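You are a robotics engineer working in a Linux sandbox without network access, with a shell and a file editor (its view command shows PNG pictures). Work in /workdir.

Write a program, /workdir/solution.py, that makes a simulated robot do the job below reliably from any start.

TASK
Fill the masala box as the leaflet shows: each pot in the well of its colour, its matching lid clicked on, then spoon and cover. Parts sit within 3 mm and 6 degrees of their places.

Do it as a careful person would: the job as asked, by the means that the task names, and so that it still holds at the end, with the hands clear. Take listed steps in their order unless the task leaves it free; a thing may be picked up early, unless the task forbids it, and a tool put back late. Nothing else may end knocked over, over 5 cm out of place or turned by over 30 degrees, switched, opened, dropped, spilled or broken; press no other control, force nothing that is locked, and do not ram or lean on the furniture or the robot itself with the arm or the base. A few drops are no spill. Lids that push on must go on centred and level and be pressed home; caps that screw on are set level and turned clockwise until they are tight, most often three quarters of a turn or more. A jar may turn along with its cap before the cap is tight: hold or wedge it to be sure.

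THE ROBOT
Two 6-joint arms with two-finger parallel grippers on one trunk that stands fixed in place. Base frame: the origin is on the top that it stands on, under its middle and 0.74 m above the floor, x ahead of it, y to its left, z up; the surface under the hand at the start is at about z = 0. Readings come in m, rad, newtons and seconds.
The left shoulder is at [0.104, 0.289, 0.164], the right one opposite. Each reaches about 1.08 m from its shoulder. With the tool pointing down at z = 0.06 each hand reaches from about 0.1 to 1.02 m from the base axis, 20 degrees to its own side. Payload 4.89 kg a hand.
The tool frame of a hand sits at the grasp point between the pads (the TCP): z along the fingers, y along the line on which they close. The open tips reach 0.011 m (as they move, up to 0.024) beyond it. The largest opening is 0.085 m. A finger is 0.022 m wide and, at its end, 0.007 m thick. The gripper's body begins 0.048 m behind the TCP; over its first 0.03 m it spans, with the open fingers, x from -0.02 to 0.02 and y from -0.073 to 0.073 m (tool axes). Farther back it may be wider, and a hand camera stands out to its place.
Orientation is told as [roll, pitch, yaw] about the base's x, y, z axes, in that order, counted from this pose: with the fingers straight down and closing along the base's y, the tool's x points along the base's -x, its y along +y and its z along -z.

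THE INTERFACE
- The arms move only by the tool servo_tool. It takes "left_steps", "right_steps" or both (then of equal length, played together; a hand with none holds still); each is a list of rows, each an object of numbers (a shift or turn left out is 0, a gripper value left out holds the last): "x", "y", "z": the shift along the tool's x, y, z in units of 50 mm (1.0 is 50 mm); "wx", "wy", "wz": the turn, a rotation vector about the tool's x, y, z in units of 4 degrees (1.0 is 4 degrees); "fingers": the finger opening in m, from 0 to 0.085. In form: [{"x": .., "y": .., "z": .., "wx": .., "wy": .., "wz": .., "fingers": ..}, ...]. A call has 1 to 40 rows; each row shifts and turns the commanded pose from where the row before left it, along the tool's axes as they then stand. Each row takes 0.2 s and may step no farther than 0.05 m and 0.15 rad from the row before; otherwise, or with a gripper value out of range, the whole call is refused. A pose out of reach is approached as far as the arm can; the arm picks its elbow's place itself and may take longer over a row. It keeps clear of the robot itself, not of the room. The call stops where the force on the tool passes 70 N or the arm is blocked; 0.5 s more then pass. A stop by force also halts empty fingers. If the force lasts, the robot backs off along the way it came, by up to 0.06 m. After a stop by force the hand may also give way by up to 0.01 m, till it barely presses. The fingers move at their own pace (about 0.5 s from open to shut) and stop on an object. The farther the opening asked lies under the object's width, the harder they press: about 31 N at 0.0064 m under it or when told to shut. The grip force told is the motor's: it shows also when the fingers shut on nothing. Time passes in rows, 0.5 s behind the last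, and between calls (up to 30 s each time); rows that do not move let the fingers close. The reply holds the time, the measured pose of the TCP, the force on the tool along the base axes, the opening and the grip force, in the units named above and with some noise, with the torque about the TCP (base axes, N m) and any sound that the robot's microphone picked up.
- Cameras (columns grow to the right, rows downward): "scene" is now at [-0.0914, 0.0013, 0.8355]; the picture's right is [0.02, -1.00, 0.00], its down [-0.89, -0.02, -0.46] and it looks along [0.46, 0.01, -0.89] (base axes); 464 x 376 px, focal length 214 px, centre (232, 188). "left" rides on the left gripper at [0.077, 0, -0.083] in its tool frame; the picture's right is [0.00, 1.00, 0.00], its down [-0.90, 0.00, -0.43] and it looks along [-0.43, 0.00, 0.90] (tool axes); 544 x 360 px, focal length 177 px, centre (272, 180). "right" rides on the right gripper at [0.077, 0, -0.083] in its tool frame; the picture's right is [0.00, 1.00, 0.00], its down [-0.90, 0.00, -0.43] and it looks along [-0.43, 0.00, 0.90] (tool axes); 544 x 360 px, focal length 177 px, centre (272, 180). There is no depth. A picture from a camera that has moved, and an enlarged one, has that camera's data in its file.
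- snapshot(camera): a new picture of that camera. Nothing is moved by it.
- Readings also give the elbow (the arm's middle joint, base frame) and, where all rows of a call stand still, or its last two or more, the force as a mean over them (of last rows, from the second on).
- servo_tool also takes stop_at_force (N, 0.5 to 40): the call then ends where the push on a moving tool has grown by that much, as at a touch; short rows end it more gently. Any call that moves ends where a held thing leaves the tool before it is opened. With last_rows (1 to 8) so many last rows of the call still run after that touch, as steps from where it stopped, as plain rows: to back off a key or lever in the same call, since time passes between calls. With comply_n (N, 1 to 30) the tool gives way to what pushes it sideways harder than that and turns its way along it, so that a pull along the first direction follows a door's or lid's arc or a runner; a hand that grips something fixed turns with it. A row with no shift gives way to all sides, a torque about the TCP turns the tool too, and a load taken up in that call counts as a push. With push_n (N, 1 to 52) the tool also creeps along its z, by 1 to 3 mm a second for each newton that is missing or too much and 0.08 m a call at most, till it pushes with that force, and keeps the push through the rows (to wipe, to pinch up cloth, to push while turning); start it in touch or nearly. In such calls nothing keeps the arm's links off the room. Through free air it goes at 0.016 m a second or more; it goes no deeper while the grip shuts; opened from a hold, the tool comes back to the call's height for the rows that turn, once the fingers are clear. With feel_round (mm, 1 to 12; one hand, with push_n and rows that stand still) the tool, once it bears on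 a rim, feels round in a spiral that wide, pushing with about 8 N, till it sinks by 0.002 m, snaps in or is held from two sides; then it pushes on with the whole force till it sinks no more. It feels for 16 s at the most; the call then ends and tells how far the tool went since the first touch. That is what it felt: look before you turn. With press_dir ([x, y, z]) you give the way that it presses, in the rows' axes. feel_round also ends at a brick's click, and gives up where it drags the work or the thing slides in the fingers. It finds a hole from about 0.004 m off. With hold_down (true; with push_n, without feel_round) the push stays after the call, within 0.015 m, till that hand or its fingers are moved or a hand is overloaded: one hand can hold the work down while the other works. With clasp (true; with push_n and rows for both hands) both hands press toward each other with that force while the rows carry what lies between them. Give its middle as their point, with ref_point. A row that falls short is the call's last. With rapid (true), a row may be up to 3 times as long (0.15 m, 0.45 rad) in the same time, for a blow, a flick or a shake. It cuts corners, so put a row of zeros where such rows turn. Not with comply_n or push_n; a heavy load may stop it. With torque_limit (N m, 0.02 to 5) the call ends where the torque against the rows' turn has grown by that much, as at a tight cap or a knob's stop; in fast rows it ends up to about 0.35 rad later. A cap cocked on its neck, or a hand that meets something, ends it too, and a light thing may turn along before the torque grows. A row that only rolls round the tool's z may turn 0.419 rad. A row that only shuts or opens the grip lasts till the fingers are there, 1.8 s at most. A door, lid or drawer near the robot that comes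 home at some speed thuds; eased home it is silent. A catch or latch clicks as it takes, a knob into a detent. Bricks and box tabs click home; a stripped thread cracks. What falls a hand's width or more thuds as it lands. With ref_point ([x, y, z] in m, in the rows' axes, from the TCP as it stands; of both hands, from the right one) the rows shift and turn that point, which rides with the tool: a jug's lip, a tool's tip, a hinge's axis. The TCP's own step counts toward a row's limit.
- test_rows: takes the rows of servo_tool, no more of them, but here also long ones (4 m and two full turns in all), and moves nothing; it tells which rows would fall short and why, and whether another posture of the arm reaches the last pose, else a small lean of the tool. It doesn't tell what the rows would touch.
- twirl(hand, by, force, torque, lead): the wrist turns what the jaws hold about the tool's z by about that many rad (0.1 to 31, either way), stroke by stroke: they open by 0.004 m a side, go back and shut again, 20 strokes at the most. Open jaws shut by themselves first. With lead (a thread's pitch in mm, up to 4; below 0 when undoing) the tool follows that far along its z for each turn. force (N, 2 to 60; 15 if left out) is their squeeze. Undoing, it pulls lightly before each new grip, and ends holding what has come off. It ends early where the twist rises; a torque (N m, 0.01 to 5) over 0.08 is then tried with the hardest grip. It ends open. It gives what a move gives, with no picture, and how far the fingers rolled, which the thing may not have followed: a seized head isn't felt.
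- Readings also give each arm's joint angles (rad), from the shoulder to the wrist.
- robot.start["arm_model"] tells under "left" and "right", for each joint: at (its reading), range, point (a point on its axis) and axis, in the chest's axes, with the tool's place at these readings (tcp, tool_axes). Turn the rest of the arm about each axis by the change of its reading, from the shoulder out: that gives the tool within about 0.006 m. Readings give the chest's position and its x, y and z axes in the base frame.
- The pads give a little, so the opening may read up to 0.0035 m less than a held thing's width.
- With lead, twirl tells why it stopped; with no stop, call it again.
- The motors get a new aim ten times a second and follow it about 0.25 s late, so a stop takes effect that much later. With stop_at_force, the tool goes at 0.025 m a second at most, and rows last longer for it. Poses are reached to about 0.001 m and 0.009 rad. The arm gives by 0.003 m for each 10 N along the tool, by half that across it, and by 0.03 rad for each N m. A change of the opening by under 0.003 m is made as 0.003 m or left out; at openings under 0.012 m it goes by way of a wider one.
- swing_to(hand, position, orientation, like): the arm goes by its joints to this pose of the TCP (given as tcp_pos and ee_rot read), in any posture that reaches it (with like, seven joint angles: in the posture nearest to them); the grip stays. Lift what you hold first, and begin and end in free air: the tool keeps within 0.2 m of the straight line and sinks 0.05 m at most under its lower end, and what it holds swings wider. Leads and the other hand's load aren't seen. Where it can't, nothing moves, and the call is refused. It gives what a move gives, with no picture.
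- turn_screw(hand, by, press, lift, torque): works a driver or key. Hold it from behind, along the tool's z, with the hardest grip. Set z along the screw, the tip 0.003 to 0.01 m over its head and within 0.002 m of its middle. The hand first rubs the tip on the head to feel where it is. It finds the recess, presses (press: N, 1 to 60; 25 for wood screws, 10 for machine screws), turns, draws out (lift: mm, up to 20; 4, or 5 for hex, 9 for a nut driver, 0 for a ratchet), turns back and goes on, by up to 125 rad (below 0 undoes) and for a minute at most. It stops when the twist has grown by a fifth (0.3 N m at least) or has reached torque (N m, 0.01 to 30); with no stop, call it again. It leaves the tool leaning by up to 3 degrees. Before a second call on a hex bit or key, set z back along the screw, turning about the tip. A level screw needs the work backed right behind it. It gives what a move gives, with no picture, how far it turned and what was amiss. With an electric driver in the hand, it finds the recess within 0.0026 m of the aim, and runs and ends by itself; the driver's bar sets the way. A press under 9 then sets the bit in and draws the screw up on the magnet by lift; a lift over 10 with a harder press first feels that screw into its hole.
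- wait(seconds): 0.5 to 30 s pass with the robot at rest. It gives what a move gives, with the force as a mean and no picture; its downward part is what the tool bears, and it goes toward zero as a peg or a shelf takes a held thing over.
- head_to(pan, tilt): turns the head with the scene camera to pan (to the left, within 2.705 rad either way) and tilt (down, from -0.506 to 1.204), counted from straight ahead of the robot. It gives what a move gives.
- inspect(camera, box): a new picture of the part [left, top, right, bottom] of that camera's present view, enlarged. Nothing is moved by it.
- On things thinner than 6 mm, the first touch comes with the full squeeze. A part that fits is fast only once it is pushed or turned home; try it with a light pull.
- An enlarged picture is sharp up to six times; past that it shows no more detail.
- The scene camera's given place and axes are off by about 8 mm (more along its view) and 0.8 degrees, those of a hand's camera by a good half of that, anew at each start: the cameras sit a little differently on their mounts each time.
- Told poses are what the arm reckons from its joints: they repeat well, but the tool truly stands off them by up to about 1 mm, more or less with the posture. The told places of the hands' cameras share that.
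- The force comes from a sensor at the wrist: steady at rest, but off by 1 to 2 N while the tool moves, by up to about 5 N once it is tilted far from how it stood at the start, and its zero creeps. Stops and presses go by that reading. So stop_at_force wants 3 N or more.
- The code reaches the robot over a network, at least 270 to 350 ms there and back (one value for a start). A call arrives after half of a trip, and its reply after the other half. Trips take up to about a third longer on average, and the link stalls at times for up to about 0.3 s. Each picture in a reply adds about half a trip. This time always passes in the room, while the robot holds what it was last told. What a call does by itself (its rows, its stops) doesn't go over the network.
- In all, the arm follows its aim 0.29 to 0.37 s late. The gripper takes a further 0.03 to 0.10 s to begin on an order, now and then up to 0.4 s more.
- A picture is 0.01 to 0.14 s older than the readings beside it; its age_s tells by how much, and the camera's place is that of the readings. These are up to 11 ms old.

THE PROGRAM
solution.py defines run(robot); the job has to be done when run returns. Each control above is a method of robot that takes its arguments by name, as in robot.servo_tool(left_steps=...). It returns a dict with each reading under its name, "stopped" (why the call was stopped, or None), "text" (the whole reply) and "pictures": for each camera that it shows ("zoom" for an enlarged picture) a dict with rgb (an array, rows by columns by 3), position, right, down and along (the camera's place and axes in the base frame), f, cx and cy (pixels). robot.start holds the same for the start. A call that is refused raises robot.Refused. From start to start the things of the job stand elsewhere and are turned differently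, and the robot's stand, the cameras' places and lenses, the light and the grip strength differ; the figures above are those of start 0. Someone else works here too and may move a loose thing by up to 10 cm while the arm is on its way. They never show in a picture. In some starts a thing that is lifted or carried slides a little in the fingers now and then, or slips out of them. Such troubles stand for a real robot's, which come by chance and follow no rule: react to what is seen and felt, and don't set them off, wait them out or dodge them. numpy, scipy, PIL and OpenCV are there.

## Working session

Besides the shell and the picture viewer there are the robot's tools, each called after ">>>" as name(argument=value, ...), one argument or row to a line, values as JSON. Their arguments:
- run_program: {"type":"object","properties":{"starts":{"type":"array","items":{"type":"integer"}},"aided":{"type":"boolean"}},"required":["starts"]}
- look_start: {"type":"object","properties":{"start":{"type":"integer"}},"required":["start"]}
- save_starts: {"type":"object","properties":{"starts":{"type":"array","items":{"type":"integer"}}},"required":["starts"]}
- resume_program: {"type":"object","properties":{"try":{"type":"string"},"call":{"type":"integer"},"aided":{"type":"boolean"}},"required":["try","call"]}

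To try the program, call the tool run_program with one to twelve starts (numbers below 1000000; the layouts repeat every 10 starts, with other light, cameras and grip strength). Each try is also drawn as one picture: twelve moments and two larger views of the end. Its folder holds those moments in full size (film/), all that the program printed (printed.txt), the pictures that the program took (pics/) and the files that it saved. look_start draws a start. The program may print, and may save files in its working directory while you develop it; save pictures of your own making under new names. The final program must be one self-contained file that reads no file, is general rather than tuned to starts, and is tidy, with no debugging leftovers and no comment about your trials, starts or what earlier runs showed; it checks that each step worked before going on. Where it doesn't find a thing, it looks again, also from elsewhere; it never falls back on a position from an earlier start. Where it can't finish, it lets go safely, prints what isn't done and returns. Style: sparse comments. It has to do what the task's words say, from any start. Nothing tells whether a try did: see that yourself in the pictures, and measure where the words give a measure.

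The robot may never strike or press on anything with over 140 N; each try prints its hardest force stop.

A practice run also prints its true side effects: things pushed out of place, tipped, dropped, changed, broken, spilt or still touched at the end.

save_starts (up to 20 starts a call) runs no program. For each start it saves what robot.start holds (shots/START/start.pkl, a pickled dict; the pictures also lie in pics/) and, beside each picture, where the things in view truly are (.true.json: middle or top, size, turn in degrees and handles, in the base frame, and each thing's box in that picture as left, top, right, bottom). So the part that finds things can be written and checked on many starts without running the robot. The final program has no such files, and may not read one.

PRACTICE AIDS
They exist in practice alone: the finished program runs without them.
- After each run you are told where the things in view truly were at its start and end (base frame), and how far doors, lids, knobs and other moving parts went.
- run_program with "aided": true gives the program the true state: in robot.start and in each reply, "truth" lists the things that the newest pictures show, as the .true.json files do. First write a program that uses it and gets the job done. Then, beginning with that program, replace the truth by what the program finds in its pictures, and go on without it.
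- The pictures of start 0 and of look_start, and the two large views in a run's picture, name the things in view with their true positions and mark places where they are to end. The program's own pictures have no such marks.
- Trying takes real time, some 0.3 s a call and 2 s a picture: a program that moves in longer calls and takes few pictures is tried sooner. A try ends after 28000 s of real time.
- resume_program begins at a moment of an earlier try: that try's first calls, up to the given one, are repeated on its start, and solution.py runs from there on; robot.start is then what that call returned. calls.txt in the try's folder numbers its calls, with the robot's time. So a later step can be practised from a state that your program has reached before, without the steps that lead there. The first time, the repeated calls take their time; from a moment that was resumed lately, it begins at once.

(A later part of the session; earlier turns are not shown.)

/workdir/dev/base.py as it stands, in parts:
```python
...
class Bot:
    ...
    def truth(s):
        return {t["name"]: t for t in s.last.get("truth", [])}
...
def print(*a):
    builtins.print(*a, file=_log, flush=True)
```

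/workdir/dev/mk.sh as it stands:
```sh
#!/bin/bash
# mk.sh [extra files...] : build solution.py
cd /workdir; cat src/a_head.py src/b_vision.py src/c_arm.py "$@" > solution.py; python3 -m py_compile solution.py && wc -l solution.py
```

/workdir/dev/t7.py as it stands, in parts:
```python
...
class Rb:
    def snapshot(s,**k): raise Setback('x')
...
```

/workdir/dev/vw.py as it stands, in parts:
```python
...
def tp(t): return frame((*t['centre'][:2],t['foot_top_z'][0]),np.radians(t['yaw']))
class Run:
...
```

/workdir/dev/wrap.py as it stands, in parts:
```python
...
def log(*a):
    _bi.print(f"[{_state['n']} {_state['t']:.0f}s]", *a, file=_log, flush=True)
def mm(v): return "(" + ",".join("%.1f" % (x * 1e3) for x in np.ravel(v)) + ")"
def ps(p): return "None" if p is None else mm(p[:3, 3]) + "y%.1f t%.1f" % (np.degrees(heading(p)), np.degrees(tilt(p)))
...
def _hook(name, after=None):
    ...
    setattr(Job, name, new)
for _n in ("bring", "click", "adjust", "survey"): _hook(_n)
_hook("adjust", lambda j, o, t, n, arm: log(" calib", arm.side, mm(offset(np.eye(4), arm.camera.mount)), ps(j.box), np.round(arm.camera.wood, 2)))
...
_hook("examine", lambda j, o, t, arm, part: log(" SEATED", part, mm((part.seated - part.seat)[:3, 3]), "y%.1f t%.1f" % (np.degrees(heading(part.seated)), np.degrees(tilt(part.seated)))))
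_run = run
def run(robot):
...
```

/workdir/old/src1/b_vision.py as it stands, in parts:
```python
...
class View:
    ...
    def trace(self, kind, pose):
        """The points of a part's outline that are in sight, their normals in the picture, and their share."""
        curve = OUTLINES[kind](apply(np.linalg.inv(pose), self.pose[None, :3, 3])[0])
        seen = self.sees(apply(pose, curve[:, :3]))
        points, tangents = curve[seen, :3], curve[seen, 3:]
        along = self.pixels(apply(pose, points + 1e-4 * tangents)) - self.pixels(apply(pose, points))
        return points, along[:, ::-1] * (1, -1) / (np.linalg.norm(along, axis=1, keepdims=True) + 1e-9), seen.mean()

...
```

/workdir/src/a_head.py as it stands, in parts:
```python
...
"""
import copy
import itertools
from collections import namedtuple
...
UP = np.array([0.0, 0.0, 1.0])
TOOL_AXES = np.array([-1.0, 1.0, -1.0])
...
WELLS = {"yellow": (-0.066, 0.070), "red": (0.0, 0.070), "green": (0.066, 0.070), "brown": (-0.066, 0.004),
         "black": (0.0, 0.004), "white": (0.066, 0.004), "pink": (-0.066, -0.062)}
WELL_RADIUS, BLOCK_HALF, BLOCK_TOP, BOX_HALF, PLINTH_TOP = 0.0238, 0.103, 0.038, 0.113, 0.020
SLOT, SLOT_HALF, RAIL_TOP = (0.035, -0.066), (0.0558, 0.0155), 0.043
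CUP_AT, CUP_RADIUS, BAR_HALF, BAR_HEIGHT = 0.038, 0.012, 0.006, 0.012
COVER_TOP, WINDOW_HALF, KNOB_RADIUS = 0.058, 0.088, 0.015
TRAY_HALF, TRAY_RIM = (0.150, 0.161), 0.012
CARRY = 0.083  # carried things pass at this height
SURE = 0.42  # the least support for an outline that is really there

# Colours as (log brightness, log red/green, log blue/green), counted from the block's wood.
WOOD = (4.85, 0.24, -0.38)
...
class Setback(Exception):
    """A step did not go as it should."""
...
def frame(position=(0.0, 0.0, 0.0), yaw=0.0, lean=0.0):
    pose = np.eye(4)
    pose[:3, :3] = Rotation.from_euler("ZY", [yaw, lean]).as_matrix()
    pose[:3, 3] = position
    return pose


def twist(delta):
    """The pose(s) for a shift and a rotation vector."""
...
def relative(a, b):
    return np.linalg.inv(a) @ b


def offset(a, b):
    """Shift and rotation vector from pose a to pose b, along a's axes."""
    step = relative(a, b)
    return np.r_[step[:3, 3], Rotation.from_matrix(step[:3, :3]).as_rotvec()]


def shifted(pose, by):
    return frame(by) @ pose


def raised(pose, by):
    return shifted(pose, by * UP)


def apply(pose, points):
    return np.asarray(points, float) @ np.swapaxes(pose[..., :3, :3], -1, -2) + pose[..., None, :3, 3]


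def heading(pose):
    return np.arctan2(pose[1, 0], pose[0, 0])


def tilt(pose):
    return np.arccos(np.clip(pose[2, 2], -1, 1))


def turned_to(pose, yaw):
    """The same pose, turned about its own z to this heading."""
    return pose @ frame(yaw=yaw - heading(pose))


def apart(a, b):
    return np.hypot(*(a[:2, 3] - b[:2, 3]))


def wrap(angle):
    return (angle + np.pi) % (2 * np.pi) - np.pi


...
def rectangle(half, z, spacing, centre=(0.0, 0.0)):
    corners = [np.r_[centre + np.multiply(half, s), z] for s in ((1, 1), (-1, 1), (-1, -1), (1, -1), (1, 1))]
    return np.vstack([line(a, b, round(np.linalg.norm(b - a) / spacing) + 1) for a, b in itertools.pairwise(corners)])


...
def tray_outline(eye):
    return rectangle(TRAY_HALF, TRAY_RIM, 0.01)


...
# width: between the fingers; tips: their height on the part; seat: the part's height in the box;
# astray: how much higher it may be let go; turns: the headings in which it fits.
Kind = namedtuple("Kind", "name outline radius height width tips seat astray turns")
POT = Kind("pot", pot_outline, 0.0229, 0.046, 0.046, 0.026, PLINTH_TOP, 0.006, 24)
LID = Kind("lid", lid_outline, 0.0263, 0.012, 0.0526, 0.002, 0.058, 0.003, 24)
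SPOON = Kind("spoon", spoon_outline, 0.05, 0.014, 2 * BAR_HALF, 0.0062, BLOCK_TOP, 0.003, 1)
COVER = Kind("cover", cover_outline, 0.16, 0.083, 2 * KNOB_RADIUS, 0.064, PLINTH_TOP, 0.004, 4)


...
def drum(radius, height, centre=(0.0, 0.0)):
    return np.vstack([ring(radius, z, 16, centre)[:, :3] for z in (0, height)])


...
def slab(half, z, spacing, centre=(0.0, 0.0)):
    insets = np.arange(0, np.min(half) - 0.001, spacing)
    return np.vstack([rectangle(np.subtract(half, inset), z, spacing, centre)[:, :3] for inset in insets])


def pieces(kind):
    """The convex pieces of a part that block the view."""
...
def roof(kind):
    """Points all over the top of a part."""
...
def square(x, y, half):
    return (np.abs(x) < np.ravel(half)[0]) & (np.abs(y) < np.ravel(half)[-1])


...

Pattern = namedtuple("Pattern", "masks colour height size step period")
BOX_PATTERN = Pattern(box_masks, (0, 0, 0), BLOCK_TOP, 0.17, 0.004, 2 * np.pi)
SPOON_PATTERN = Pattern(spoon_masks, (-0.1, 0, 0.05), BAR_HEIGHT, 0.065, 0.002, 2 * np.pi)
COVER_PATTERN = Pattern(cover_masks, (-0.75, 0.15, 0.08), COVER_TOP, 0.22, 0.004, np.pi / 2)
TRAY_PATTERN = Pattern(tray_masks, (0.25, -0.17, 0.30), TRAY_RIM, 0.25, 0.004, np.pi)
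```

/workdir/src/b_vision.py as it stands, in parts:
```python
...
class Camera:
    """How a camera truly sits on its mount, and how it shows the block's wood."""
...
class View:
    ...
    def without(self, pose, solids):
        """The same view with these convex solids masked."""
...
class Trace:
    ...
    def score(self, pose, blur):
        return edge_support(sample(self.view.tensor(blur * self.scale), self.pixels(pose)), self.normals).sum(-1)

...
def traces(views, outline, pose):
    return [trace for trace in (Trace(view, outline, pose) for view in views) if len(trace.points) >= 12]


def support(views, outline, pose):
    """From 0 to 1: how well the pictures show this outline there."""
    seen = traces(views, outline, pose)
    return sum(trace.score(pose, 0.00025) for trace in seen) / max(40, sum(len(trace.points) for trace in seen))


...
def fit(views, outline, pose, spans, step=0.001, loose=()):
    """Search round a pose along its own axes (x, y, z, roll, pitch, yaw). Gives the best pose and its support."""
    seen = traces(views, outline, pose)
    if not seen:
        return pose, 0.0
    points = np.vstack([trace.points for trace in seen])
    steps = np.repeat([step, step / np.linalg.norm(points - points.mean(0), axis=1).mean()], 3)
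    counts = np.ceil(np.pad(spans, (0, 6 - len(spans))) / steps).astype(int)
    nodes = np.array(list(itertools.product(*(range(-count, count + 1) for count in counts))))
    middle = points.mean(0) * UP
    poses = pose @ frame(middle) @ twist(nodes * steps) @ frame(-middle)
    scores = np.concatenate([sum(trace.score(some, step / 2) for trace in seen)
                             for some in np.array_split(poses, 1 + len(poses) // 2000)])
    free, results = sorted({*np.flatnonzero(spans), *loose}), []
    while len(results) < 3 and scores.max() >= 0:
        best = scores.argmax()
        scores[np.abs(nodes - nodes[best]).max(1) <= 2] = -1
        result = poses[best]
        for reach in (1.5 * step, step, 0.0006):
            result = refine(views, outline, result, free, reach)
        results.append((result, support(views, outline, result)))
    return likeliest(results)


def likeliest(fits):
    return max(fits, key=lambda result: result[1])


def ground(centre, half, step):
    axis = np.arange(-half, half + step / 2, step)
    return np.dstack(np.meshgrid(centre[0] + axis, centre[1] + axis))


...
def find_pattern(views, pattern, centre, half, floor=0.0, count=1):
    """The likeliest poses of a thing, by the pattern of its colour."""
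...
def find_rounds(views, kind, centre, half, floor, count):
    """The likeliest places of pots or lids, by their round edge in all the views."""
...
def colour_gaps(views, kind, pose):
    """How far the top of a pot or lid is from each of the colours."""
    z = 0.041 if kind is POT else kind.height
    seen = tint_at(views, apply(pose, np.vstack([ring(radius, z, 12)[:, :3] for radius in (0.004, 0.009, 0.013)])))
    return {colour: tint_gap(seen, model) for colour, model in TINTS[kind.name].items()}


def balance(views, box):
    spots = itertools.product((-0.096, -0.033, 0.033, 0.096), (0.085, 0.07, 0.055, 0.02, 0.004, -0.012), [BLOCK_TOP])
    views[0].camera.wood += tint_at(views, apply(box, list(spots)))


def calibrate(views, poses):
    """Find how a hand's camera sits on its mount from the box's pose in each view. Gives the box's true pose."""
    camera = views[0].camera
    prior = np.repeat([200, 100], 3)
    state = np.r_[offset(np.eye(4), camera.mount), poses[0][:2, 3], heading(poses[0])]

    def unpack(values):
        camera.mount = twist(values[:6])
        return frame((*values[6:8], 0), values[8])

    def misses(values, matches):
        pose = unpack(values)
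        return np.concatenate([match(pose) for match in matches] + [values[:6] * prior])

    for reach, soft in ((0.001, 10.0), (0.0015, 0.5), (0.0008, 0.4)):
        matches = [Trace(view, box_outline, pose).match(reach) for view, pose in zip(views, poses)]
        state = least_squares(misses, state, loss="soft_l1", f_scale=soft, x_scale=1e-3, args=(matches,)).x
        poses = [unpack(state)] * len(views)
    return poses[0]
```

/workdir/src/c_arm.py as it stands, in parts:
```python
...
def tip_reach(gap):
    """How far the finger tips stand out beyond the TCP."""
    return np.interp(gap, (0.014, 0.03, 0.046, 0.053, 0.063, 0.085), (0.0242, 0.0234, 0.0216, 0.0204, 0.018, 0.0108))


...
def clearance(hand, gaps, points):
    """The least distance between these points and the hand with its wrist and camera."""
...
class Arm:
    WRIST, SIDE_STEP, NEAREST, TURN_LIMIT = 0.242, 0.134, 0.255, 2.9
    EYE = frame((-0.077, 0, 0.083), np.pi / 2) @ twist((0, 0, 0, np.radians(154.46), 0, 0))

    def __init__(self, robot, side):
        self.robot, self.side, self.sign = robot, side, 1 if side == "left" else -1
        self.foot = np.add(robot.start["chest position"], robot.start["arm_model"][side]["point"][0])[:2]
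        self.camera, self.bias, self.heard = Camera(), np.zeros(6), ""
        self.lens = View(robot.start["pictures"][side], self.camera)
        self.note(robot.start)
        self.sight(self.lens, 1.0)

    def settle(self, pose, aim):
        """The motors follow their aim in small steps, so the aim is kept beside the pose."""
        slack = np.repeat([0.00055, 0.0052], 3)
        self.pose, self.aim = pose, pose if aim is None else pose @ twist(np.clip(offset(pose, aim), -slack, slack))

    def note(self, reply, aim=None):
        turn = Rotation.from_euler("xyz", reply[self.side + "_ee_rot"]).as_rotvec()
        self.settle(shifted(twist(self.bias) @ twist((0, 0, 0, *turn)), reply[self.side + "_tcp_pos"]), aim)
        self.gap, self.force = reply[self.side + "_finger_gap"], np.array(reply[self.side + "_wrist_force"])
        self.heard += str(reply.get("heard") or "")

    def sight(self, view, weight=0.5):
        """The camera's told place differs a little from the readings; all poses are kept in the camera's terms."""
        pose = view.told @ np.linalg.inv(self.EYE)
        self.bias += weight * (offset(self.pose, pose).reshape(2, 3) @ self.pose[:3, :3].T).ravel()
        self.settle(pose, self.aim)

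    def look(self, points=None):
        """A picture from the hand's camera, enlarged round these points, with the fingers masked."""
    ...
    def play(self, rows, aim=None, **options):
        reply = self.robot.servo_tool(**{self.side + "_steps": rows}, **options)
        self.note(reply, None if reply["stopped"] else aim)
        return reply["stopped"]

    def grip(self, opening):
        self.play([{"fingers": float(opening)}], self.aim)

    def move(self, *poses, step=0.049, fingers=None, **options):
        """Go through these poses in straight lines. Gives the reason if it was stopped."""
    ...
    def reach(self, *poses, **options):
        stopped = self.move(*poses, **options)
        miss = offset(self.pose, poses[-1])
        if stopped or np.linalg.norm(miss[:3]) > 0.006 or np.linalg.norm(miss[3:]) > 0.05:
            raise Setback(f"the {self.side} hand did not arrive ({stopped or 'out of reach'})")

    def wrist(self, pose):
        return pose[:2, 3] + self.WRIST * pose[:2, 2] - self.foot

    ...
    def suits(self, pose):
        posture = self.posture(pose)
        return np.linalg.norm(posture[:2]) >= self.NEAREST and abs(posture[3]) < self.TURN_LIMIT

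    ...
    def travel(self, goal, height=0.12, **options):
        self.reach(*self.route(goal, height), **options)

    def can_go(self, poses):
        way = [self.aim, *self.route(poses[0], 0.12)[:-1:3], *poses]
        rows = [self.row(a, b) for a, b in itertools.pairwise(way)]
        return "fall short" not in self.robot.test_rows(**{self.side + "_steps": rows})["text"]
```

```bash
cd /workdir; cp -r src old/src2; python3 - <<'E'
def sub(path, pairs):
    s=open(path).read()
    for a,b in pairs:
        assert s.count(a)==1,(path,a,s.count(a)); s=s.replace(a,b)
    open(path,'w').write(s)
sub('src/b_vision.py',[
('''def support(views, outline, pose):
    """From 0 to 1: how well the pictures show this outline there."""
    seen = traces(views, outline, pose)
    return sum(trace.score(pose, 0.00025) for trace in seen) / max(40, sum(len(trace.points) for trace in seen))
''','''# support: from 0 to 1, how well the pictures show the outline; evidence: its sum over what chance gives.
Fit = namedtuple("Fit", "pose support evidence")


def rate(views, outline, pose):
    seen = traces(views, outline, pose)
    total, count = sum(trace.score(pose, 0.00025) for trace in seen), max(40, sum(len(trace.points) for trace in seen))
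    return Fit(pose, total / count, total - 0.3 * count)


def likeliest(fits):
    return max(fits, key=lambda result: result.evidence)
'''),
('''(x, y, z, roll, pitch, yaw). Gives the best pose and its support."""''','''(x, y, z, roll, pitch, yaw), refining the loose axes too."""'''),
("        return pose, 0.0\n","        return rate(views, outline, pose)\n"),
("        results.append((result, support(views, outline, result)))\n","        results.append(rate(views, outline, result))\n"),
('''def likeliest(fits):
    return max(fits, key=lambda result: result[1])


''',''),
("prior = np.repeat([200, 100], 3)","prior = np.repeat([100, 50], 3)"),
("((0.001, 10.0), (0.0015, 0.5), (0.0008, 0.4))","((0.001, 10.0), (0.004, 2.0), (0.003, 1.0), (0.0015, 0.5), (0.0008, 0.4))"),
])
sub('src/c_arm.py',[
('''    def settle(self, pose, aim):
        """The motors follow their aim in small steps, so the aim is kept beside the pose."""
        slack = np.repeat([0.00055, 0.0052], 3)
        self.pose, self.aim = pose, pose if aim is None else pose @ twist(np.clip(offset(pose, aim), -slack, slack))

    def note(self, reply, aim=None):
        turn = Rotation.from_euler("xyz", reply[self.side + "_ee_rot"]).as_rotvec()
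        self.settle(shifted(twist(self.bias) @ twist((0, 0, 0, *turn)), reply[self.side + "_tcp_pos"]), aim)
''','''    def note(self, reply, aim=None):
        """Take the readings. The motors follow their aim in whole steps, so the aim is kept beside the pose."""
        turn = Rotation.from_euler("xyz", reply[self.side + "_ee_rot"]).as_rotvec()
        self.pose = shifted(twist(self.bias) @ twist((0, 0, 0, *turn)), reply[self.side + "_tcp_pos"])
        lead = np.zeros(6) if aim is None else np.clip(offset(self.pose, aim), -self.STEP, self.STEP)
        self.aim = self.pose @ twist(0.8 * lead)
'''),
('''    def sight(self, view, weight=0.5):''','''    def sight(self, view, weight=0.2):'''),
('''        self.bias += weight * (offset(self.pose, pose).reshape(2, 3) @ self.pose[:3, :3].T).ravel()
        self.settle(pose, self.aim)
''','''        change = weight * offset(self.pose, pose)
        self.bias += (change.reshape(2, 3) @ self.pose[:3, :3].T).ravel()
        self.pose, self.aim = pose, self.aim @ twist(change)
'''),
("    EYE = frame(","    STEP = np.repeat([0.001, np.radians(0.5)], 3)\n    EYE = frame("),
('''    def wrist(self, pose):''','''    def trim(self, pose):
        """Make up for a motor step by which the hand misses this pose."""
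        steps = np.round(0.9 * offset(self.pose, pose)[:3] / self.STEP[:3])
        if steps[:2].any():
            self.move(self.aim @ frame(steps * self.STEP[:3]))

    def wrist(self, pose):'''),
("        self.gap, self.force = reply[self.side + \"_finger_gap\"], np.array(reply[self.side + \"_wrist_force\"])\n","        self.gap = reply[self.side + \"_finger_gap\"]\n"),
('''{stopped or 'out of reach'}''','''{stopped or 'it fell short'}'''),
])
sub('src/a_head.py',[
('''def apart(a, b):''','''def levelled(pose, z=None):
    return frame((*pose[:2, 3], pose[2, 3] if z is None else z), heading(pose))


def apart(a, b):'''),
])
E
cat > src/d_job.py <<'E'


# The job

class Part:
    def __init__(self, kind, colour=""):
        self.kind, self.colour = kind, colour
        self.seat = frame((*WELLS.get(colour, SLOT if kind is SPOON else (0, 0)), kind.seat))
        self.opening = kind.width + (0.011 if colour else 0.016)
        self.pose = None  # where it was last seen
        self.held = None  # its pose in the hand
        self.seated = None  # its pose in the box
        self.clicked = False
        self.setbacks, self.tried = 0, []

    def __str__(self):
        return f"{self.colour} {self.kind.name}".strip()

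    @property
    def done(self):
        return self.seated is not None and (self.clicked or self.kind is not LID)

    def sunk_outline(self, eye):
        curve = self.kind.outline(eye)
        return curve[curve[:, 2] + self.kind.seat >= BLOCK_TOP]

    def spans(self, across, up=0.0):
        return across, across, up, 0, 0, 0 if self.colour else across / self.kind.radius

    def looks_right(self, views, found):
        if found.support < SURE or not self.colour:
            return found.support >= SURE
        gaps = colour_gaps(views, self.kind, found.pose)
        return gaps[self.colour] < min(gaps.values()) + 0.1

    def surroundings(self, pose, margin):
        return apply(pose, drum(self.kind.radius + margin, self.kind.height))

    def grasp(self, yaw, lean):
        """The hand that takes the part; if it leans, the part lies near the pads' lower corner."""
        side = np.clip(0.02 * lean, -0.007, 0.007)
        point = apply(self.pose, [self.kind.tips * UP])[0] + (0.011 - abs(side)) * abs(np.sin(lean)) * UP
        return frame(point, yaw, lean) @ frame((-side, 0, tip_reach(self.kind.width)))

    def settings(self, pose, held):
        """The hands that set the part down there, in each heading that fits."""
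        turns = np.arange(self.kind.turns) * 2 * np.pi / self.kind.turns
        return [pose @ frame(yaw=turn) @ np.linalg.inv(held) for turn in turns]

    def hover(self, hand):
        """From where both the held part and its seat are seen."""
        ahead = 0 if self.kind is COVER else 0.055
        return shifted(hand, frame(yaw=heading(hand))[:3, :3] @ (ahead, 0, CARRY - self.kind.seat))


def approach(hand):
    """From where the part is looked at, down to where it is taken."""
    return [raised(hand, 0.022) @ frame(0.05 * UP), raised(hand, 0.022), hand]


class Job:
    def __init__(self, robot):
        self.robot = robot
        self.left, self.right = Arm(robot, "left"), Arm(robot, "right")
        self.pots, self.lids = ({colour: Part(kind, colour) for colour in WELLS} for kind in (POT, LID))
        self.spoon, self.cover = Part(SPOON), Part(COVER)
        self.small = [*self.pots.values(), *self.lids.values(), self.spoon]
        self.parts = [*self.small, self.cover]
        self.box = self.tray = self.cover_place = None

    def do(self):
        self.persist(self.glance)
        self.park(self.left)
        self.persist(self.adjust, self.right)
        self.park(self.right)
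        self.persist(self.adjust, self.left)
        self.fill()
        self.park(self.left)
        while not self.cover.done:
            self.attend(self.right, self.cover)
        self.park(self.right)

    @staticmethod
    def persist(step, *arguments):
        for attempt in range(3):
            with contextlib.suppress(Setback):
                return step(attempt, *arguments)
        return step(3, *arguments)

    def park(self, arm):
        x, y = self.cover_place[:2, 3] if arm is self.right else arm.foot
        arm.travel(frame((max(x, 0.38), y, 0.42)), 0.25)

    # Finding things

    def box_outline(self, eye):
        return box_outline(eye, [part for part in self.small[:-1] if part.seated is not None])

    def glance(self, attempt):
        """Find the box and the cover roughly with the head's camera."""
        picture = self.robot.start["pictures"]["scene"]
        if attempt:
            for arm in (self.left, self.right):
                arm.travel(frame((0.36 + 0.03 * attempt, 0.85 * arm.foot[1], 0.5)), 0.3)
            self.robot.head_to(pan=0.1 * attempt * (-1) ** attempt, tilt=1.1)
            picture = self.robot.snapshot(camera="scene")["pictures"]["scene"]
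        views = [View(picture, Camera())]
        box = likeliest(fit(views, box_outline, pose, (0.006, 0.006, 0, 0, 0, 0.06), 0.003)
                        for pose in find_pattern(views, BOX_PATTERN, (0.3, 0), 0.45, count=2))
        if box.support < SURE:
            raise Setback("the box was not found")
        balance(views, box.pose)
        cover = likeliest(fit(views, cover_outline, pose, (0.009, 0.009, 0, 0, 0, 0.08), 0.003)
                          for pose in find_pattern(views, COVER_PATTERN, (0.3, -0.3), 0.4, count=4)
                          if apart(pose, box.pose) > 2 * BLOCK_HALF)
        if cover.support < 0.3:
            raise Setback("the cover was not found")
        self.box, self.cover_place = box.pose, cover.pose

    def behind(self, arm, view):
        """The view with what the hand holds masked."""
        for part in self.parts:
            if part.held is not None:
                view = view.without(arm.pose @ part.held, pieces(part.kind))
        return view

    def seek(self, arm, outline, pattern, last, depth=0.0):
        """Find the box or the cover near where it was. A camera that is not calibrated may be off in depth."""
        for yaw, ahead in ((0, 0.04), (0.8, 0.08), (-0.8, 0.08), (0, -0.02)):
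            hand = frame((*last[:2, 3], 0.24), yaw, 0.15) @ frame((ahead, 0, 0))
            if arm.suits(hand):
                arm.travel(hand, 0.2)
                views = [self.behind(arm, arm.look())]
                guesses = [fit(views, outline, last, (0.12, 0.12, 0, 0, 0, 0.16), 0.004).pose,
                           *find_pattern(views, pattern, last[:2, 3], 0.3)]
                best = likeliest(fit(views, outline, pose, (0.009, 0.009, depth, 0, 0, 0.03), 0.003) for pose in guesses)
                if best.support > SURE:
                    return levelled(best.pose, 0)
        raise Setback(f"the {pattern.name} was not found")

    def set_box(self, pose):
        self.box = pose
        for part in self.parts:
            if part.seated is not None:
                part.pose = pose @ part.seated

    def find_box(self, arm, depth=0.0):
        self.set_box(self.seek(arm, self.box_outline, BOX_PATTERN, self.box, depth))

    def follow_box(self, arm, views):
        """Confirm the box's pose in these views."""
        box = fit(views, self.box_outline, self.box, (0.003, 0.003, 0, 0, 0, 0.01))
        if box.support < SURE:
            self.find_box(arm)
            raise Setback("the box is not where it was")
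        self.set_box(box.pose)

    def view_box(self, arm, stands, radius):
        """Views of the box from these stands: heading, side step and height."""
        views = []
        for yaw, side, z in stands:
            hand = frame((*self.box[:2, 3], z), arm.sign * yaw) @ frame((0.02, side, 0))
            if arm.suits(hand):
                arm.travel(hand, fingers=0.085)
                views.append(arm.look(apply(self.box, drum(radius, BLOCK_TOP))))
        return views

    def adjust(self, attempt, arm):
        """Calibrate a hand's camera on the box."""
        self.find_box(arm, 0.021)
        stands = [(1.0, 0.04, 0.17), (1.0, -0.04, 0.13), (0, 0, 0.15), (-1.1, -0.04, 0.17), (-1.1, 0.04, 0.13)]
        views = self.view_box(arm, np.add(stands, (-0.15 * attempt, 0, 0.01 * attempt)), 0.15)
        if len(views) >= 3:
            spans = 0.018, 0.018, 0.021, 0, 0, 0.03
            box = calibrate(views, [fit([view], box_outline, self.box, spans, 0.003, (3, 4)).pose for view in views])
            if min(rate([view], box_outline, box).support for view in views) > 0.6:
                self.box = box
                balance(views, box)
                return
        arm.camera.mount = np.eye(4)
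        raise Setback(f"the {arm.side} camera's views of the box do not agree")

    def sits(self, views, part):
        """Whether these views show the part in its seat. Notes its pose there."""
        home = self.box @ part.seat
        found = fit(views, part.sunk_outline, home, part.spans(0.003, 0.002))
        miss = offset(home, found.pose)
        if not part.looks_right(views, found) or np.hypot(*miss[:2]) > 0.0026 or abs(miss[2]) > 0.0025:
            return False
        part.pose = levelled(found.pose, part.kind.seat)
        part.seated = relative(self.box, part.pose)
        return True

    def audit(self):
        """See which of the small parts sit in the box."""
        views = self.view_box(self.left, [(0.4, 0, 0.18), (-0.9, 0, 0.18)], 0.19)
        self.follow_box(self.left, views)
        for part in reversed(self.small):
            hidden = part.kind is POT and self.lids[part.colour].seated is not None
            if not hidden and not self.sits(views, part) and part.seated is not None:
                part.pose = part.seated = None
                part.setbacks += 1
        return views

    def survey(self, attempt):
        """Look over the box and the table for all the small parts."""
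        arm, views = self.left, self.audit()
        swing = 0.3 * np.sin(2.2 * attempt)
        for bearing, radius, lean in ((-1.3, 0.24, 0.35), (-0.6, 0.24, 0.35), (0.25, 0.24, 0.35),
                                      (0.05, 0.42, 0.1), (-0.5, 0.42, 0.1)):
            hand = frame((*arm.foot, 0.19), bearing + swing * radius / 0.3) @ frame((radius, 0, 0), lean=lean)
            if (self.tray is None or clearance(hand, [0.085], self.leaflet()) > 0.01) and arm.can_go([hand]):
                arm.travel(hand)
                views.append(arm.look(apply(hand @ arm.EYE, [(-0.3, -0.27, 0.27), (0.3, 0.1, 0.27)])))
        self.take_stock(views)

    def lies_free(self, pose):
        """Whether a place is on the table or tray, outside the box and not behind the leaflet's foot."""
        behind = pose[0, 3] > self.far_edge() and abs(pose[1, 3] - self.box[1, 3]) < 0.3
        return not behind and not square(*relative(self.box, pose)[:2, 3], BOX_HALF) and -0.003 < pose[2, 3] < 0.008

    def take_stock(self, views):
        area = (0.28, 0.2), 0.45
        tray = likeliest(fit(views, tray_outline, pose, (0.006, 0.006, 0, 0, 0, 0.05), 0.002)
                         for pose in find_pattern(views, TRAY_PATTERN, *area, count=2))
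        self.tray = tray.pose if tray.support > SURE else self.tray
        loose = [part for part in self.small if part.seated is None]
        fits = [(fit(views, kind.outline, pose, (0.002, 0.002), 0.0015, (2,)), kind)
                for kind in (POT, LID) if any(part.kind is kind for part in loose)
                for pose in find_rounds(views, kind, *area, 0.002, 20) if self.lies_free(pose)]
        kept = []
        for found, kind in sorted(fits, key=lambda item: -item[0].support):
            if found.support > 0.35 and self.lies_free(found.pose) and all(apart(found.pose, k[0].pose) > 0.04 for k in kept):
                kept.append((found, kind, colour_gaps(views, kind, found.pose)))
        merit = np.zeros((len(loose), len(kept)))
        for (row, part), (column, (found, kind, gaps)) in itertools.product(enumerate(loose), enumerate(kept)):
            merit[row, column] = max(0, found.support - gaps[part.colour]) if kind is part.kind else 0
        for part in loose:
            part.pose = None
        for row, column in zip(*linear_sum_assignment(-merit)):
            if merit[row, column] > 0.15:
                loose[row].pose = kept[column][0].pose
        if self.spoon in loose:
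            fits = [fit(views, spoon_outline, pose @ frame(yaw=turn), (0.006, 0.003, 0, 0, 0, 0.08), 0.0015, (2,))
                    for pose in find_pattern(views, SPOON_PATTERN, *area, 0.002, 4) for turn in (0, np.pi)]
            fits = [found for found in fits if found.support > SURE and self.lies_free(found.pose)]
            self.spoon.pose = likeliest(fits).pose if fits else None

    # Planning

    def far_edge(self):
        if self.tray is None:
            return self.box[0, 3] + 0.18
        return max(apply(self.tray, tray_outline(None)[:, :3])[:, 0].max(), self.box[0, 3] + BOX_HALF)

    def leaflet(self):
        """Points on the leaflet, which leans back behind the work."""
        y, z = ground((self.box[1, 3], 0), 0.3, 0.015).reshape(-1, 2).T
        return np.c_[self.far_edge() + 0.015 + 0.2 * z, y, z][z >= 0]

    def obstacles(self, part):
        """Points on top of everything but this part."""
        box = [slab(BLOCK_HALF, BLOCK_TOP, 0.006), rectangle(BOX_HALF, PLINTH_TOP, 0.005)[:, :3],
               rectangle(SLOT_HALF, RAIL_TOP, 0.004, SLOT)[:, :3]]
        clouds = [apply(self.box, np.vstack(box)), self.leaflet()]
        if self.tray is not None:
            clouds += [apply(self.tray, rectangle(np.subtract(TRAY_HALF, inset), TRAY_RIM, 0.003)[:, :3])
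                       for inset in (0, 0.004)]
        return np.vstack(clouds + [apply(other.pose, roof(other.kind)) for other in self.parts
                                   if other is not part and other.pose is not None])

    def choose(self, arm, part, ways):
        """Of these ways for the hand, the handiest with room round it that the arm can follow."""
        points, options = self.obstacles(part), []
        for way in ways:
            rooms = [clearance(pose, (part.opening, part.kind.width), points) for pose in way if arm.suits(pose)]
            if len(rooms) == len(way) and rooms[0] > 0.003:
                hand, posture = way[-1], arm.posture(way[-1])
                repeats = sum(apart(hand, old) < 0.02 and abs(wrap(heading(hand) - heading(old))) < 0.3 for old in part.tried)
                options.append((400 * max(0, 0.005 - min(rooms)) + 1.2 * tilt(hand) + 0.7 * repeats
                                + 20 * max(0, 0.285 - np.linalg.norm(posture[:2])) + 0.15 * abs(heading(hand))
                                + 0.05 * abs(posture[3] - arm.posture(arm.pose)[3]), way))
        for _, way in sorted(options, key=lambda option: option[0])[:30]:
            if arm.can_go(way):
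                part.tried.append(way[-1])
                return way[-1]
        raise Setback(f"the hand cannot get there with the {part}")

    # Handling

    def fill(self):
        """Bring in the small parts in their order, till a last look shows them all in their seats."""
        while not all(part.done for part in self.small):
            self.attend(self.left, next(part for part in self.small if not part.done))
            if all(part.done for part in self.small):
                self.persist(lambda attempt: self.audit())

    def attend(self, arm, part):
        """Take a part from where it stands as far as it will go."""
        try:
            if part.pose is None:
                self.locate(arm, part)
            if part.seated is None:
                if part.held is None:
                    self.pick(arm, part)
                self.place(arm, part)
                self.examine(arm, part)
            if not part.done:
                self.click(arm, part)
        except Setback:
            part.setbacks += 1
            self.withdraw(arm, part)
            if part.setbacks >= PATIENCE:
                raise

    def locate(self, arm, part):
        if part is not self.cover:
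            self.survey(part.setbacks)
        elif not part.setbacks or not self.sits(self.view_box(arm, [(0, 0, 0.2)], 0.17), part):
            part.pose = self.cover_place = self.seek(arm, cover_outline, COVER_PATTERN, self.cover_place)
        if part.pose is None:
            raise Setback(f"the {part} was not found")

    def withdraw(self, arm, part):
        if part.held is not None and not self.holds(arm, part):
            part.held = part.pose = None
        elif part.held is None and 0.004 < arm.gap < part.opening - 0.003:
            arm.grip(part.opening)
        if arm.pose[2, 3] < 0.12:
            arm.move(*approach(arm.aim)[1::-1], step=0.02)
        if part.held is not None and part.setbacks % 3 == 0:
            with contextlib.suppress(Setback):
                self.put_back(arm, part)

    @staticmethod
    def holds(arm, part):
        return abs(arm.gap - part.kind.width) < 0.004

    def spot(self, arm, part, span):
        """Look closely at a part that lies where it was last seen."""
        outline, step = part.kind.outline, max(0.001, span / 6)
        views = [arm.look(part.surroundings(part.pose, span + 0.008))]
        fits = [fit(views, outline, levelled(part.pose), part.spans(span), step, (2,))]
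        if tilt(part.pose) > 0.03:
            fits.append(fit(views, outline, part.pose, part.spans(span), step, (2, 3, 4)))
        part.pose = likeliest(fits).pose
        if not part.looks_right(views, likeliest(fits)):
            part.pose = None
            raise Setback(f"the {part} is not where it was")

    def pick(self, arm, part):
        count = {POT: 36, LID: 36, SPOON: 2, COVER: 4}[part.kind]
        hands = [part.grasp(heading(part.pose) + turn * 2 * np.pi / count, lean)
                 for turn in range(count) for lean in (0, 0.17, 0.33, 0.46, 0.58, -0.17, -0.33)]
        hands = [hand for hand in hands if arm.suits(hand)]
        hands = [hand for hand in hands
                 if any(map(arm.suits, part.settings(self.box @ part.seat, relative(hand, part.pose))))] or hands
        hand = self.choose(arm, part, [approach(hand) for hand in hands])
        yaw, lean = heading(hand), arm.posture(hand)[4]
        arm.travel(approach(hand)[0], fingers=part.opening)
        self.spot(arm, part, 0.006)
        _, above, hand = approach(part.grasp(yaw, lean))
        arm.reach(above, stop_at_force=5)
        arm.move(hand, step=0.003, stop_at_force=4)
        if arm.pose[2, 3] > hand[2, 3] + 0.002:
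            raise Setback(f"the fingers met something beside the {part}")
        self.spot(arm, part, 0.003)
        held = relative(arm.pose, turned_to(part.pose, yaw) if part.colour else part.pose)
        arm.grip(0)
        if not self.holds(arm, part):
            part.pose = None
            raise Setback(f"the fingers missed the {part}")
        part.held, part.tried, part.clicked = shifted(held, (0, -held[1, 3], 0)), [], False
        arm.reach(*approach(arm.aim)[1::-1], step=0.02)

    def weigh_up(self, arm, part, view):
        """See how the part lies in the fingers; it may have slid."""
        pose, outline = arm.pose @ part.held, part.kind.outline
        if part is self.cover:
            found = fit([view], outline, pose, (0.004, 0.002, 0, 0.02, 0.06, 0.04), 0.002, (2,))
        else:
            loose = (1,) if part.colour else (1, 5)
            found = fit([view], outline, pose, (0.001, 0, 0.001, 0, 0.02), 0.001, loose)
            slid = fit([view], outline, pose, (0.009, 0, 0.009, 0, 0.3), 0.0015, loose)
            found = slid if slid.evidence > found.evidence + 3 else found
        if not self.holds(arm, part) or found.support < 0.3:
            raise Setback(f"the {part} was not seen in the fingers")
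        part.held = relative(arm.pose, found.pose)

    def place(self, arm, part):
        hand = self.choose(arm, part, [[part.hover(hand), hand] for hand in part.settings(self.box @ part.seat, part.held)])
        home, hover = relative(self.box, hand @ part.held), part.hover(hand)
        arm.travel(hover, hover[2, 3])
        view = arm.look(np.vstack([part.surroundings(arm.pose @ part.held, 0.01), apply(self.box @ home, drum(0.07, 0.02))]))
        self.weigh_up(arm, part, view)
        views = [self.behind(arm, view)]
        self.follow_box(arm, views)
        seat = self.box @ home
        if part.kind is LID:
            pot = self.pots[part.colour]
            if not self.sits(views, pot):
                raise Setback(f"the {pot} was not seen in its well")
            seat[:2, 3] = pot.pose[:2, 3]
        above = raised(seat @ np.linalg.inv(part.held), CARRY - part.kind.seat)
        arm.reach(above, step=0.03)
        arm.trim(above)
        self.lower(arm, part, seat)
        self.let_go(arm, part)

    def lower(self, arm, part, seat):
        """Set the held part into its seat; where it stands on the rim, feel round for the way in."""
        kind, arm.heard = part.kind, ""
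        step, force = (0.002, 5) if kind is LID else (0.003, 7)
        arm.move(raised(arm.aim, kind.seat - CARRY - 0.002), step=step, stop_at_force=force)
        for last in (False, True):
            if not self.holds(arm, part):
                raise Setback(f"the {part} slipped out")
            if (arm.pose @ part.held)[2, 3] < kind.seat + kind.astray:
                return
            view = arm.look(part.surroundings(arm.pose @ part.held, 0.07))
            self.weigh_up(arm, part, view)
            pose = arm.pose @ part.held
            if pose[2, 3] < kind.seat + kind.astray:
                return
            in_place = rate([self.behind(arm, view)], self.box_outline, self.box).support > 0.3
            if last or not in_place or pose[2, 3] > kind.rim + 0.003 or apart(pose, seat) > 0.003:
                raise Setback(f"the {part} did not go in")
            arm.play([{}] * 3, push_n=8, feel_round=4, press_dir=[float(value) for value in -arm.pose[2, :3] * TOOL_AXES])

    def let_go(self, arm, part):
        part.pose, part.held = arm.pose @ part.held, None
        arm.grip(part.opening)
        arm.reach(*approach(arm.aim)[1::-1], step=0.03)

    def put_back(self, arm, part):
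        """Set the held part down where it came from; the spoon, which may need another grip, on the empty tray."""
        places = [levelled(part.pose)]
        if part is self.spoon and self.tray is not None:
            places = [frame((*self.tray[:2, 3], 0.004), heading(self.box) + turn) for turn in (0, 0.7, -0.7)]
        hands = [hand for place in places for hand in part.settings(place, part.held)]
        hand = self.choose(arm, part, [[raised(hand, CARRY), hand] for hand in hands])
        arm.travel(raised(hand, CARRY), hand[2, 3] + CARRY)
        arm.move(raised(hand, -0.004), step=0.003, stop_at_force=5)
        self.let_go(arm, part)
        part.pose = None

    def examine(self, arm, part):
        """See from above whether the part sits in its seat."""
        last, part.pose, part.seated = part.pose, None, None
        views = [arm.look(part.surroundings(last, 0 if part is self.cover else 0.06))]
        self.follow_box(arm, [views[0].without(last, pieces(part.kind))])
        if not self.sits(views, part):
            found = fit(views, part.kind.outline, levelled(last), part.spans(0.008, 0.008), 0.002, (3, 4))
            part.pose = found.pose if found.support > SURE else None
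            raise Setback(f"the {part} does not sit in its place")

    def click(self, arm, lid):
        """Press a lid home with the shut finger tips."""
        def press(yaw):
            return frame((*lid.pose[:2, 3], LID.seat + LID.height + tip_reach(0)), yaw)

        if lid.setbacks or tilt(arm.pose) > 0.05:
            hand = self.choose(arm, lid, [approach(press(yaw)) for yaw in np.arange(-3, 3.1, 0.5)])
            arm.travel(approach(hand)[0], fingers=lid.opening)
            self.examine(arm, lid)
        hand = press(heading(arm.pose))
        arm.reach(raised(hand, 0.02), fingers=0)
        touched = arm.move(raised(hand, -0.004), step=0.002, stop_at_force=3)
        if touched and abs(arm.pose[2, 3] - hand[2, 3]) < 0.0025:
            arm.play([{"z": 0.04}] * (6 + min(lid.setbacks, 4)) + [{}] * 3)
        arm.move(raised(arm.pose, 0.05))
        if "snap" not in arm.heard:
            raise Setback(f"the {lid} did not click")
        lid.clicked, arm.heard = True, ""

    def give_up(self):
        """Set down what is held and lift the hands clear."""
        for arm, parts in ((self.left, self.small), (self.right, [self.cover])):
            for part in parts:
                if part.held is not None:
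                    with contextlib.suppress(Setback):
                        self.put_back(arm, part)
                if part.held is not None:
                    arm.move(raised(arm.pose, -arm.pose[2, 3]), step=0.003, stop_at_force=5)
                    arm.grip(part.opening)
            arm.move(raised(arm.pose, max(0, 0.2 - arm.pose[2, 3])))


def run(robot):
    job = Job(robot)
    try:
        job.do()
    except (Setback, robot.Refused) as reason:
        job.give_up()
        print(f"Stopped: {reason}. Not done: {', '.join(str(part) for part in job.parts if not part.done) or 'nothing'}.")
    else:
        print("The box is filled and covered.")
E
python3 - <<'E'
def sub(path, pairs):
    s=open(path).read()
    for a,b in pairs:
        assert s.count(a)==1,(path,a,s.count(a)); s=s.replace(a,b)
    open(path,'w').write(s)
sub('src/a_head.py',[
("import copy\n","import contextlib\nimport copy\n"),
("SURE = 0.42  # the least support for an outline that is really there\n","SURE = 0.42  # the least support for an outline that is really there\nPATIENCE = 9  # setbacks with one part before the job is given up\n"),
('''# astray: how much higher it may be let go; turns: the headings in which it fits.
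Kind = namedtuple("Kind", "name outline radius height width tips seat astray turns")
POT = Kind("pot", pot_outline, 0.0229, 0.046, 0.046, 0.026, PLINTH_TOP, 0.006, 24)
LID = Kind("lid", lid_outline, 0.0263, 0.012, 0.0526, 0.002, 0.058, 0.003, 24)
SPOON = Kind("spoon", spoon_outline, 0.05, 0.014, 2 * BAR_HALF, 0.0062, BLOCK_TOP, 0.003, 1)
COVER = Kind("cover", cover_outline, 0.16, 0.083, 2 * KNOB_RADIUS, 0.064, PLINTH_TOP, 0.004, 4)
''','''# astray: how much higher it may be let go; rim: its height where it just misses; turns: the headings in which it fits.
Kind = namedtuple("Kind", "name outline radius height width tips seat astray rim turns")
POT = Kind("pot", pot_outline, 0.0229, 0.046, 0.046, 0.026, PLINTH_TOP, 0.006, BLOCK_TOP, 24)
LID = Kind("lid", lid_outline, 0.0263, 0.012, 0.0526, 0.002, 0.058, 0.003, 0.066, 24)
SPOON = Kind("spoon", spoon_outline, 0.05, 0.014, 2 * BAR_HALF, 0.0062, BLOCK_TOP, 0.003, RAIL_TOP, 1)
COVER = Kind("cover", cover_outline, 0.16, 0.083, 2 * KNOB_RADIUS, 0.064, PLINTH_TOP, 0.004, BLOCK_TOP, 4)
'''),
('"masks colour height size step period"','"name masks colour height size step period"'),
("Pattern(box_masks",'Pattern("box", box_masks'),("Pattern(spoon_masks",'Pattern("spoon", spoon_masks'),
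("Pattern(cover_masks",'Pattern("cover", cover_masks'),("Pattern(tray_masks",'Pattern("tray", tray_masks'),
])
s=open('dev/wrap.py').read()
a=s.index('for _n in ("bring"'); b=s.index('_run = run')
s=s[:a]+'''for _n in ("attend", "click", "adjust", "survey", "audit", "put_back"): _hook(_n)
_hook("adjust", lambda j, o, t, n, arm: log(" calib %.0fs" % t, arm.side, mm(offset(np.eye(4), arm.camera.mount)), ps(j.box), np.round(arm.camera.wood, 2)))
_hook("take_stock", lambda j, o, t, v: log(" stock %.0fs" % t, "tray", ps(j.tray), "; ".join(f"{p} {mm(p.pose[:3, 3]) if p.pose is not None else None}" for p in j.small if p.seated is None)))
_hook("choose", lambda j, o, t, arm, part, ways: log(" chose %.0fs" % t, ps(o), "room", mm(clearance(o, (part.opening, part.kind.width), j.obstacles(part))), "r", mm(np.linalg.norm(arm.wrist(o)))))
def _truth(part):
    N = dict(zip(WELLS, ("turmeric", "chilli", "fenugreek", "cumin", "mustard", "salt", "rock salt")))
    t = _state["truth"].get({"pot": N.get(part.colour, "") + " pot", "lid": part.colour + " spice lid", "spoon": "wooden spice spoon", "cover": "masala box cover"}[part.kind.name])
    return "" if t is None else "true %s y%.0f t%.0f" % (mm([*t["centre"][:2], t["foot_top_z"][0]]), t["yaw"], t["tilt"])
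_wu = Job.weigh_up
def _weigh(self, arm, part, view):
    old = part.held; _wu(self, arm, part, view); d = offset(old, part.held)
    log(" SLID" if np.linalg.norm(d[:3]) > 0.002 or np.linalg.norm(d[3:]) > 0.05 else " held", part, mm(d), _truth(part))
Job.weigh_up = _weigh
_lw = Job.lower
def _lower(self, arm, part, seat):
    log(" over", part, mm(offset(seat, arm.pose @ part.held)[:2])); _lw(self, arm, part, seat); log(" down", part, mm(offset(seat, arm.pose @ part.held)))
Job.lower = _lower
_hook("examine", lambda j, o, t, arm, part: log(" SEATED", part, mm((part.seated - part.seat)[:3, 3]), "y%.1f" % np.degrees(heading(part.seated)), _truth(part)))
_att = Job.attend
def _attend(self, arm, part):
    if _state["t"] > 1150 or part.setbacks > 4: raise Setback("dev limit")
    return _att(self, arm, part)
Job.attend = _attend
'''+s[b:]
open('dev/wrap.py','w').write(s)
E
dev/mk.sh src/d_job.py dev/wrap.py; python3 -m pyflakes solution.py 2>&1 | head
cd dev; cat > t12.py <<'E'
from vw import *
rng=np.random.default_rng(1)
for name, n0, ns in (('014_start0',3,(5,7,9,11,13)),('014_start1',3,(5,7,9,11,13)),('014_start3',3,(5,7,9,11,13)),('014_start3',16,(18,20,22,24,26))):
  r = Run(name)
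  for trial in range(3):
    cam = Camera(); views = [r.view(n, cam) for n in (n0,)+ns]
    extra=twist(rng.normal(size=6)*[.004,.004,.004,.008,.008,.008]*(trial>0))
    for v in views: v.told=v.told@extra
    T = tp(views[0].truth['masala box base']); last=shifted(T,(*rng.normal(size=2)*.02,0)); t=time.time()
    V=views[:1]; guesses = [fit(V, box_outline, last, (0.12, 0.12, 0, 0, 0, 0.16), 0.004).pose,*find_pattern(V, BOX_PATTERN, last[:2, 3], 0.3)]
    best = likeliest(fit(V, box_outline, pose, (0.009, 0.009, .021, 0, 0, 0.03), 0.003) for pose in guesses); t1=time.time()-t
    box=levelled(best.pose,0); views=views[1:]
    F=[fit([v], box_outline, box, (0.018, 0.018, 0.021, 0, 0, 0.03), 0.003, (3, 4)) for v in views]
    box=calibrate(views,[f.pose for f in F])
    print(name[-1],n0,mm((best.pose-T)[:3,3]),'%.2f'%best.support,np.array([f.support for f in F]),mm(offset(np.eye(4),cam.mount)),mm((box-T)[:2,3]),'%.2f'%min(rate([v],box_outline,box).support for v in views),'%.1f %.1f'%(t1,time.time()-t))
E
python3 t12.py
```

```text
1276 solution.py
python3.13: No module named pyflakes
0 3 (-0.1,-3.6,2.5) 0.84 [0.81 0.82 0.82 0.84 0.83] (0.2,-2.4,1.0,-6.6,9.1,-0.3) (0.2,-0.7) 0.81 1.8 3.4
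0 3 (-0.3,-4.0,2.7) 0.84 [0.81 0.82 0.82 0.84 0.83] (-1.2,-3.6,0.9,-11.0,14.9,1.0) (0.2,-0.7) 0.81 1.5 3.2
0 3 (-1.4,-3.6,5.2) 0.84 [0.81 0.82 0.82 0.84 0.83] (0.1,-1.2,4.1,-4.6,9.0,1.9) (0.2,-0.7) 0.81 1.6 3.2
1 3 (1.8,3.2,-12.3) 0.86 [0.84 0.85 0.85 0.84 0.83] (-0.2,1.6,-13.1,-0.1,-13.4,-4.1) (-0.5,-1.4) 0.83 1.6 3.1
1 3 (8.4,-0.6,-12.8) 0.86 [0.84 0.85 0.85 0.84 0.83] (1.4,-6.7,-15.7,-5.3,-9.3,9.1) (-0.5,-1.4) 0.83 1.7 3.2
1 3 (1.6,-1.9,-12.8) 0.86 [0.84 0.85 0.85 0.84 0.83] (4.7,4.4,-12.8,7.4,-12.6,-4.9) (-0.5,-1.4) 0.83 1.6 3.2
3 3 (4.8,-2.0,-12.2) 0.84 [0.83 0.81 0.82 0.83 0.82] (4.5,-0.9,-13.8,-0.6,-3.5,-2.6) (-0.0,0.9) 0.81 1.7 3.2
3 3 (4.1,1.9,-7.4) 0.84 [0.83 0.81 0.82 0.83 0.82] (0.9,-0.8,-8.8,1.9,-3.9,-4.8) (-0.0,0.9) 0.81 1.5 2.9
3 3 (1.2,-5.4,-13.2) 0.83 [0.83 0.81 0.82 0.83 0.82] (3.5,0.9,-14.8,-6.7,9.7,-4.7) (-0.0,0.9) 0.81 1.7 3.2
3 16 (2.7,3.3,-8.8) 0.86 [0.85 0.84 0.84 0.84 0.83] (-1.1,-0.9,-9.3,-4.0,-2.1,-1.3) (0.2,1.5) 0.83 1.6 3.0
3 16 (4.7,9.0,-2.1) 0.86 [0.85 0.84 0.84 0.84 0.83] (-4.2,-1.7,-2.8,5.5,-9.2,-6.8) (0.2,1.5) 0.83 1.6 3.1
3 16 (5.0,4.7,-11.8) 0.86 [0.85 0.84 0.84 0.84 0.83] (-2.9,-2.8,-12.8,-6.1,-1.4,0.8) (0.2,1.5) 0.83 1.7 3.2
```

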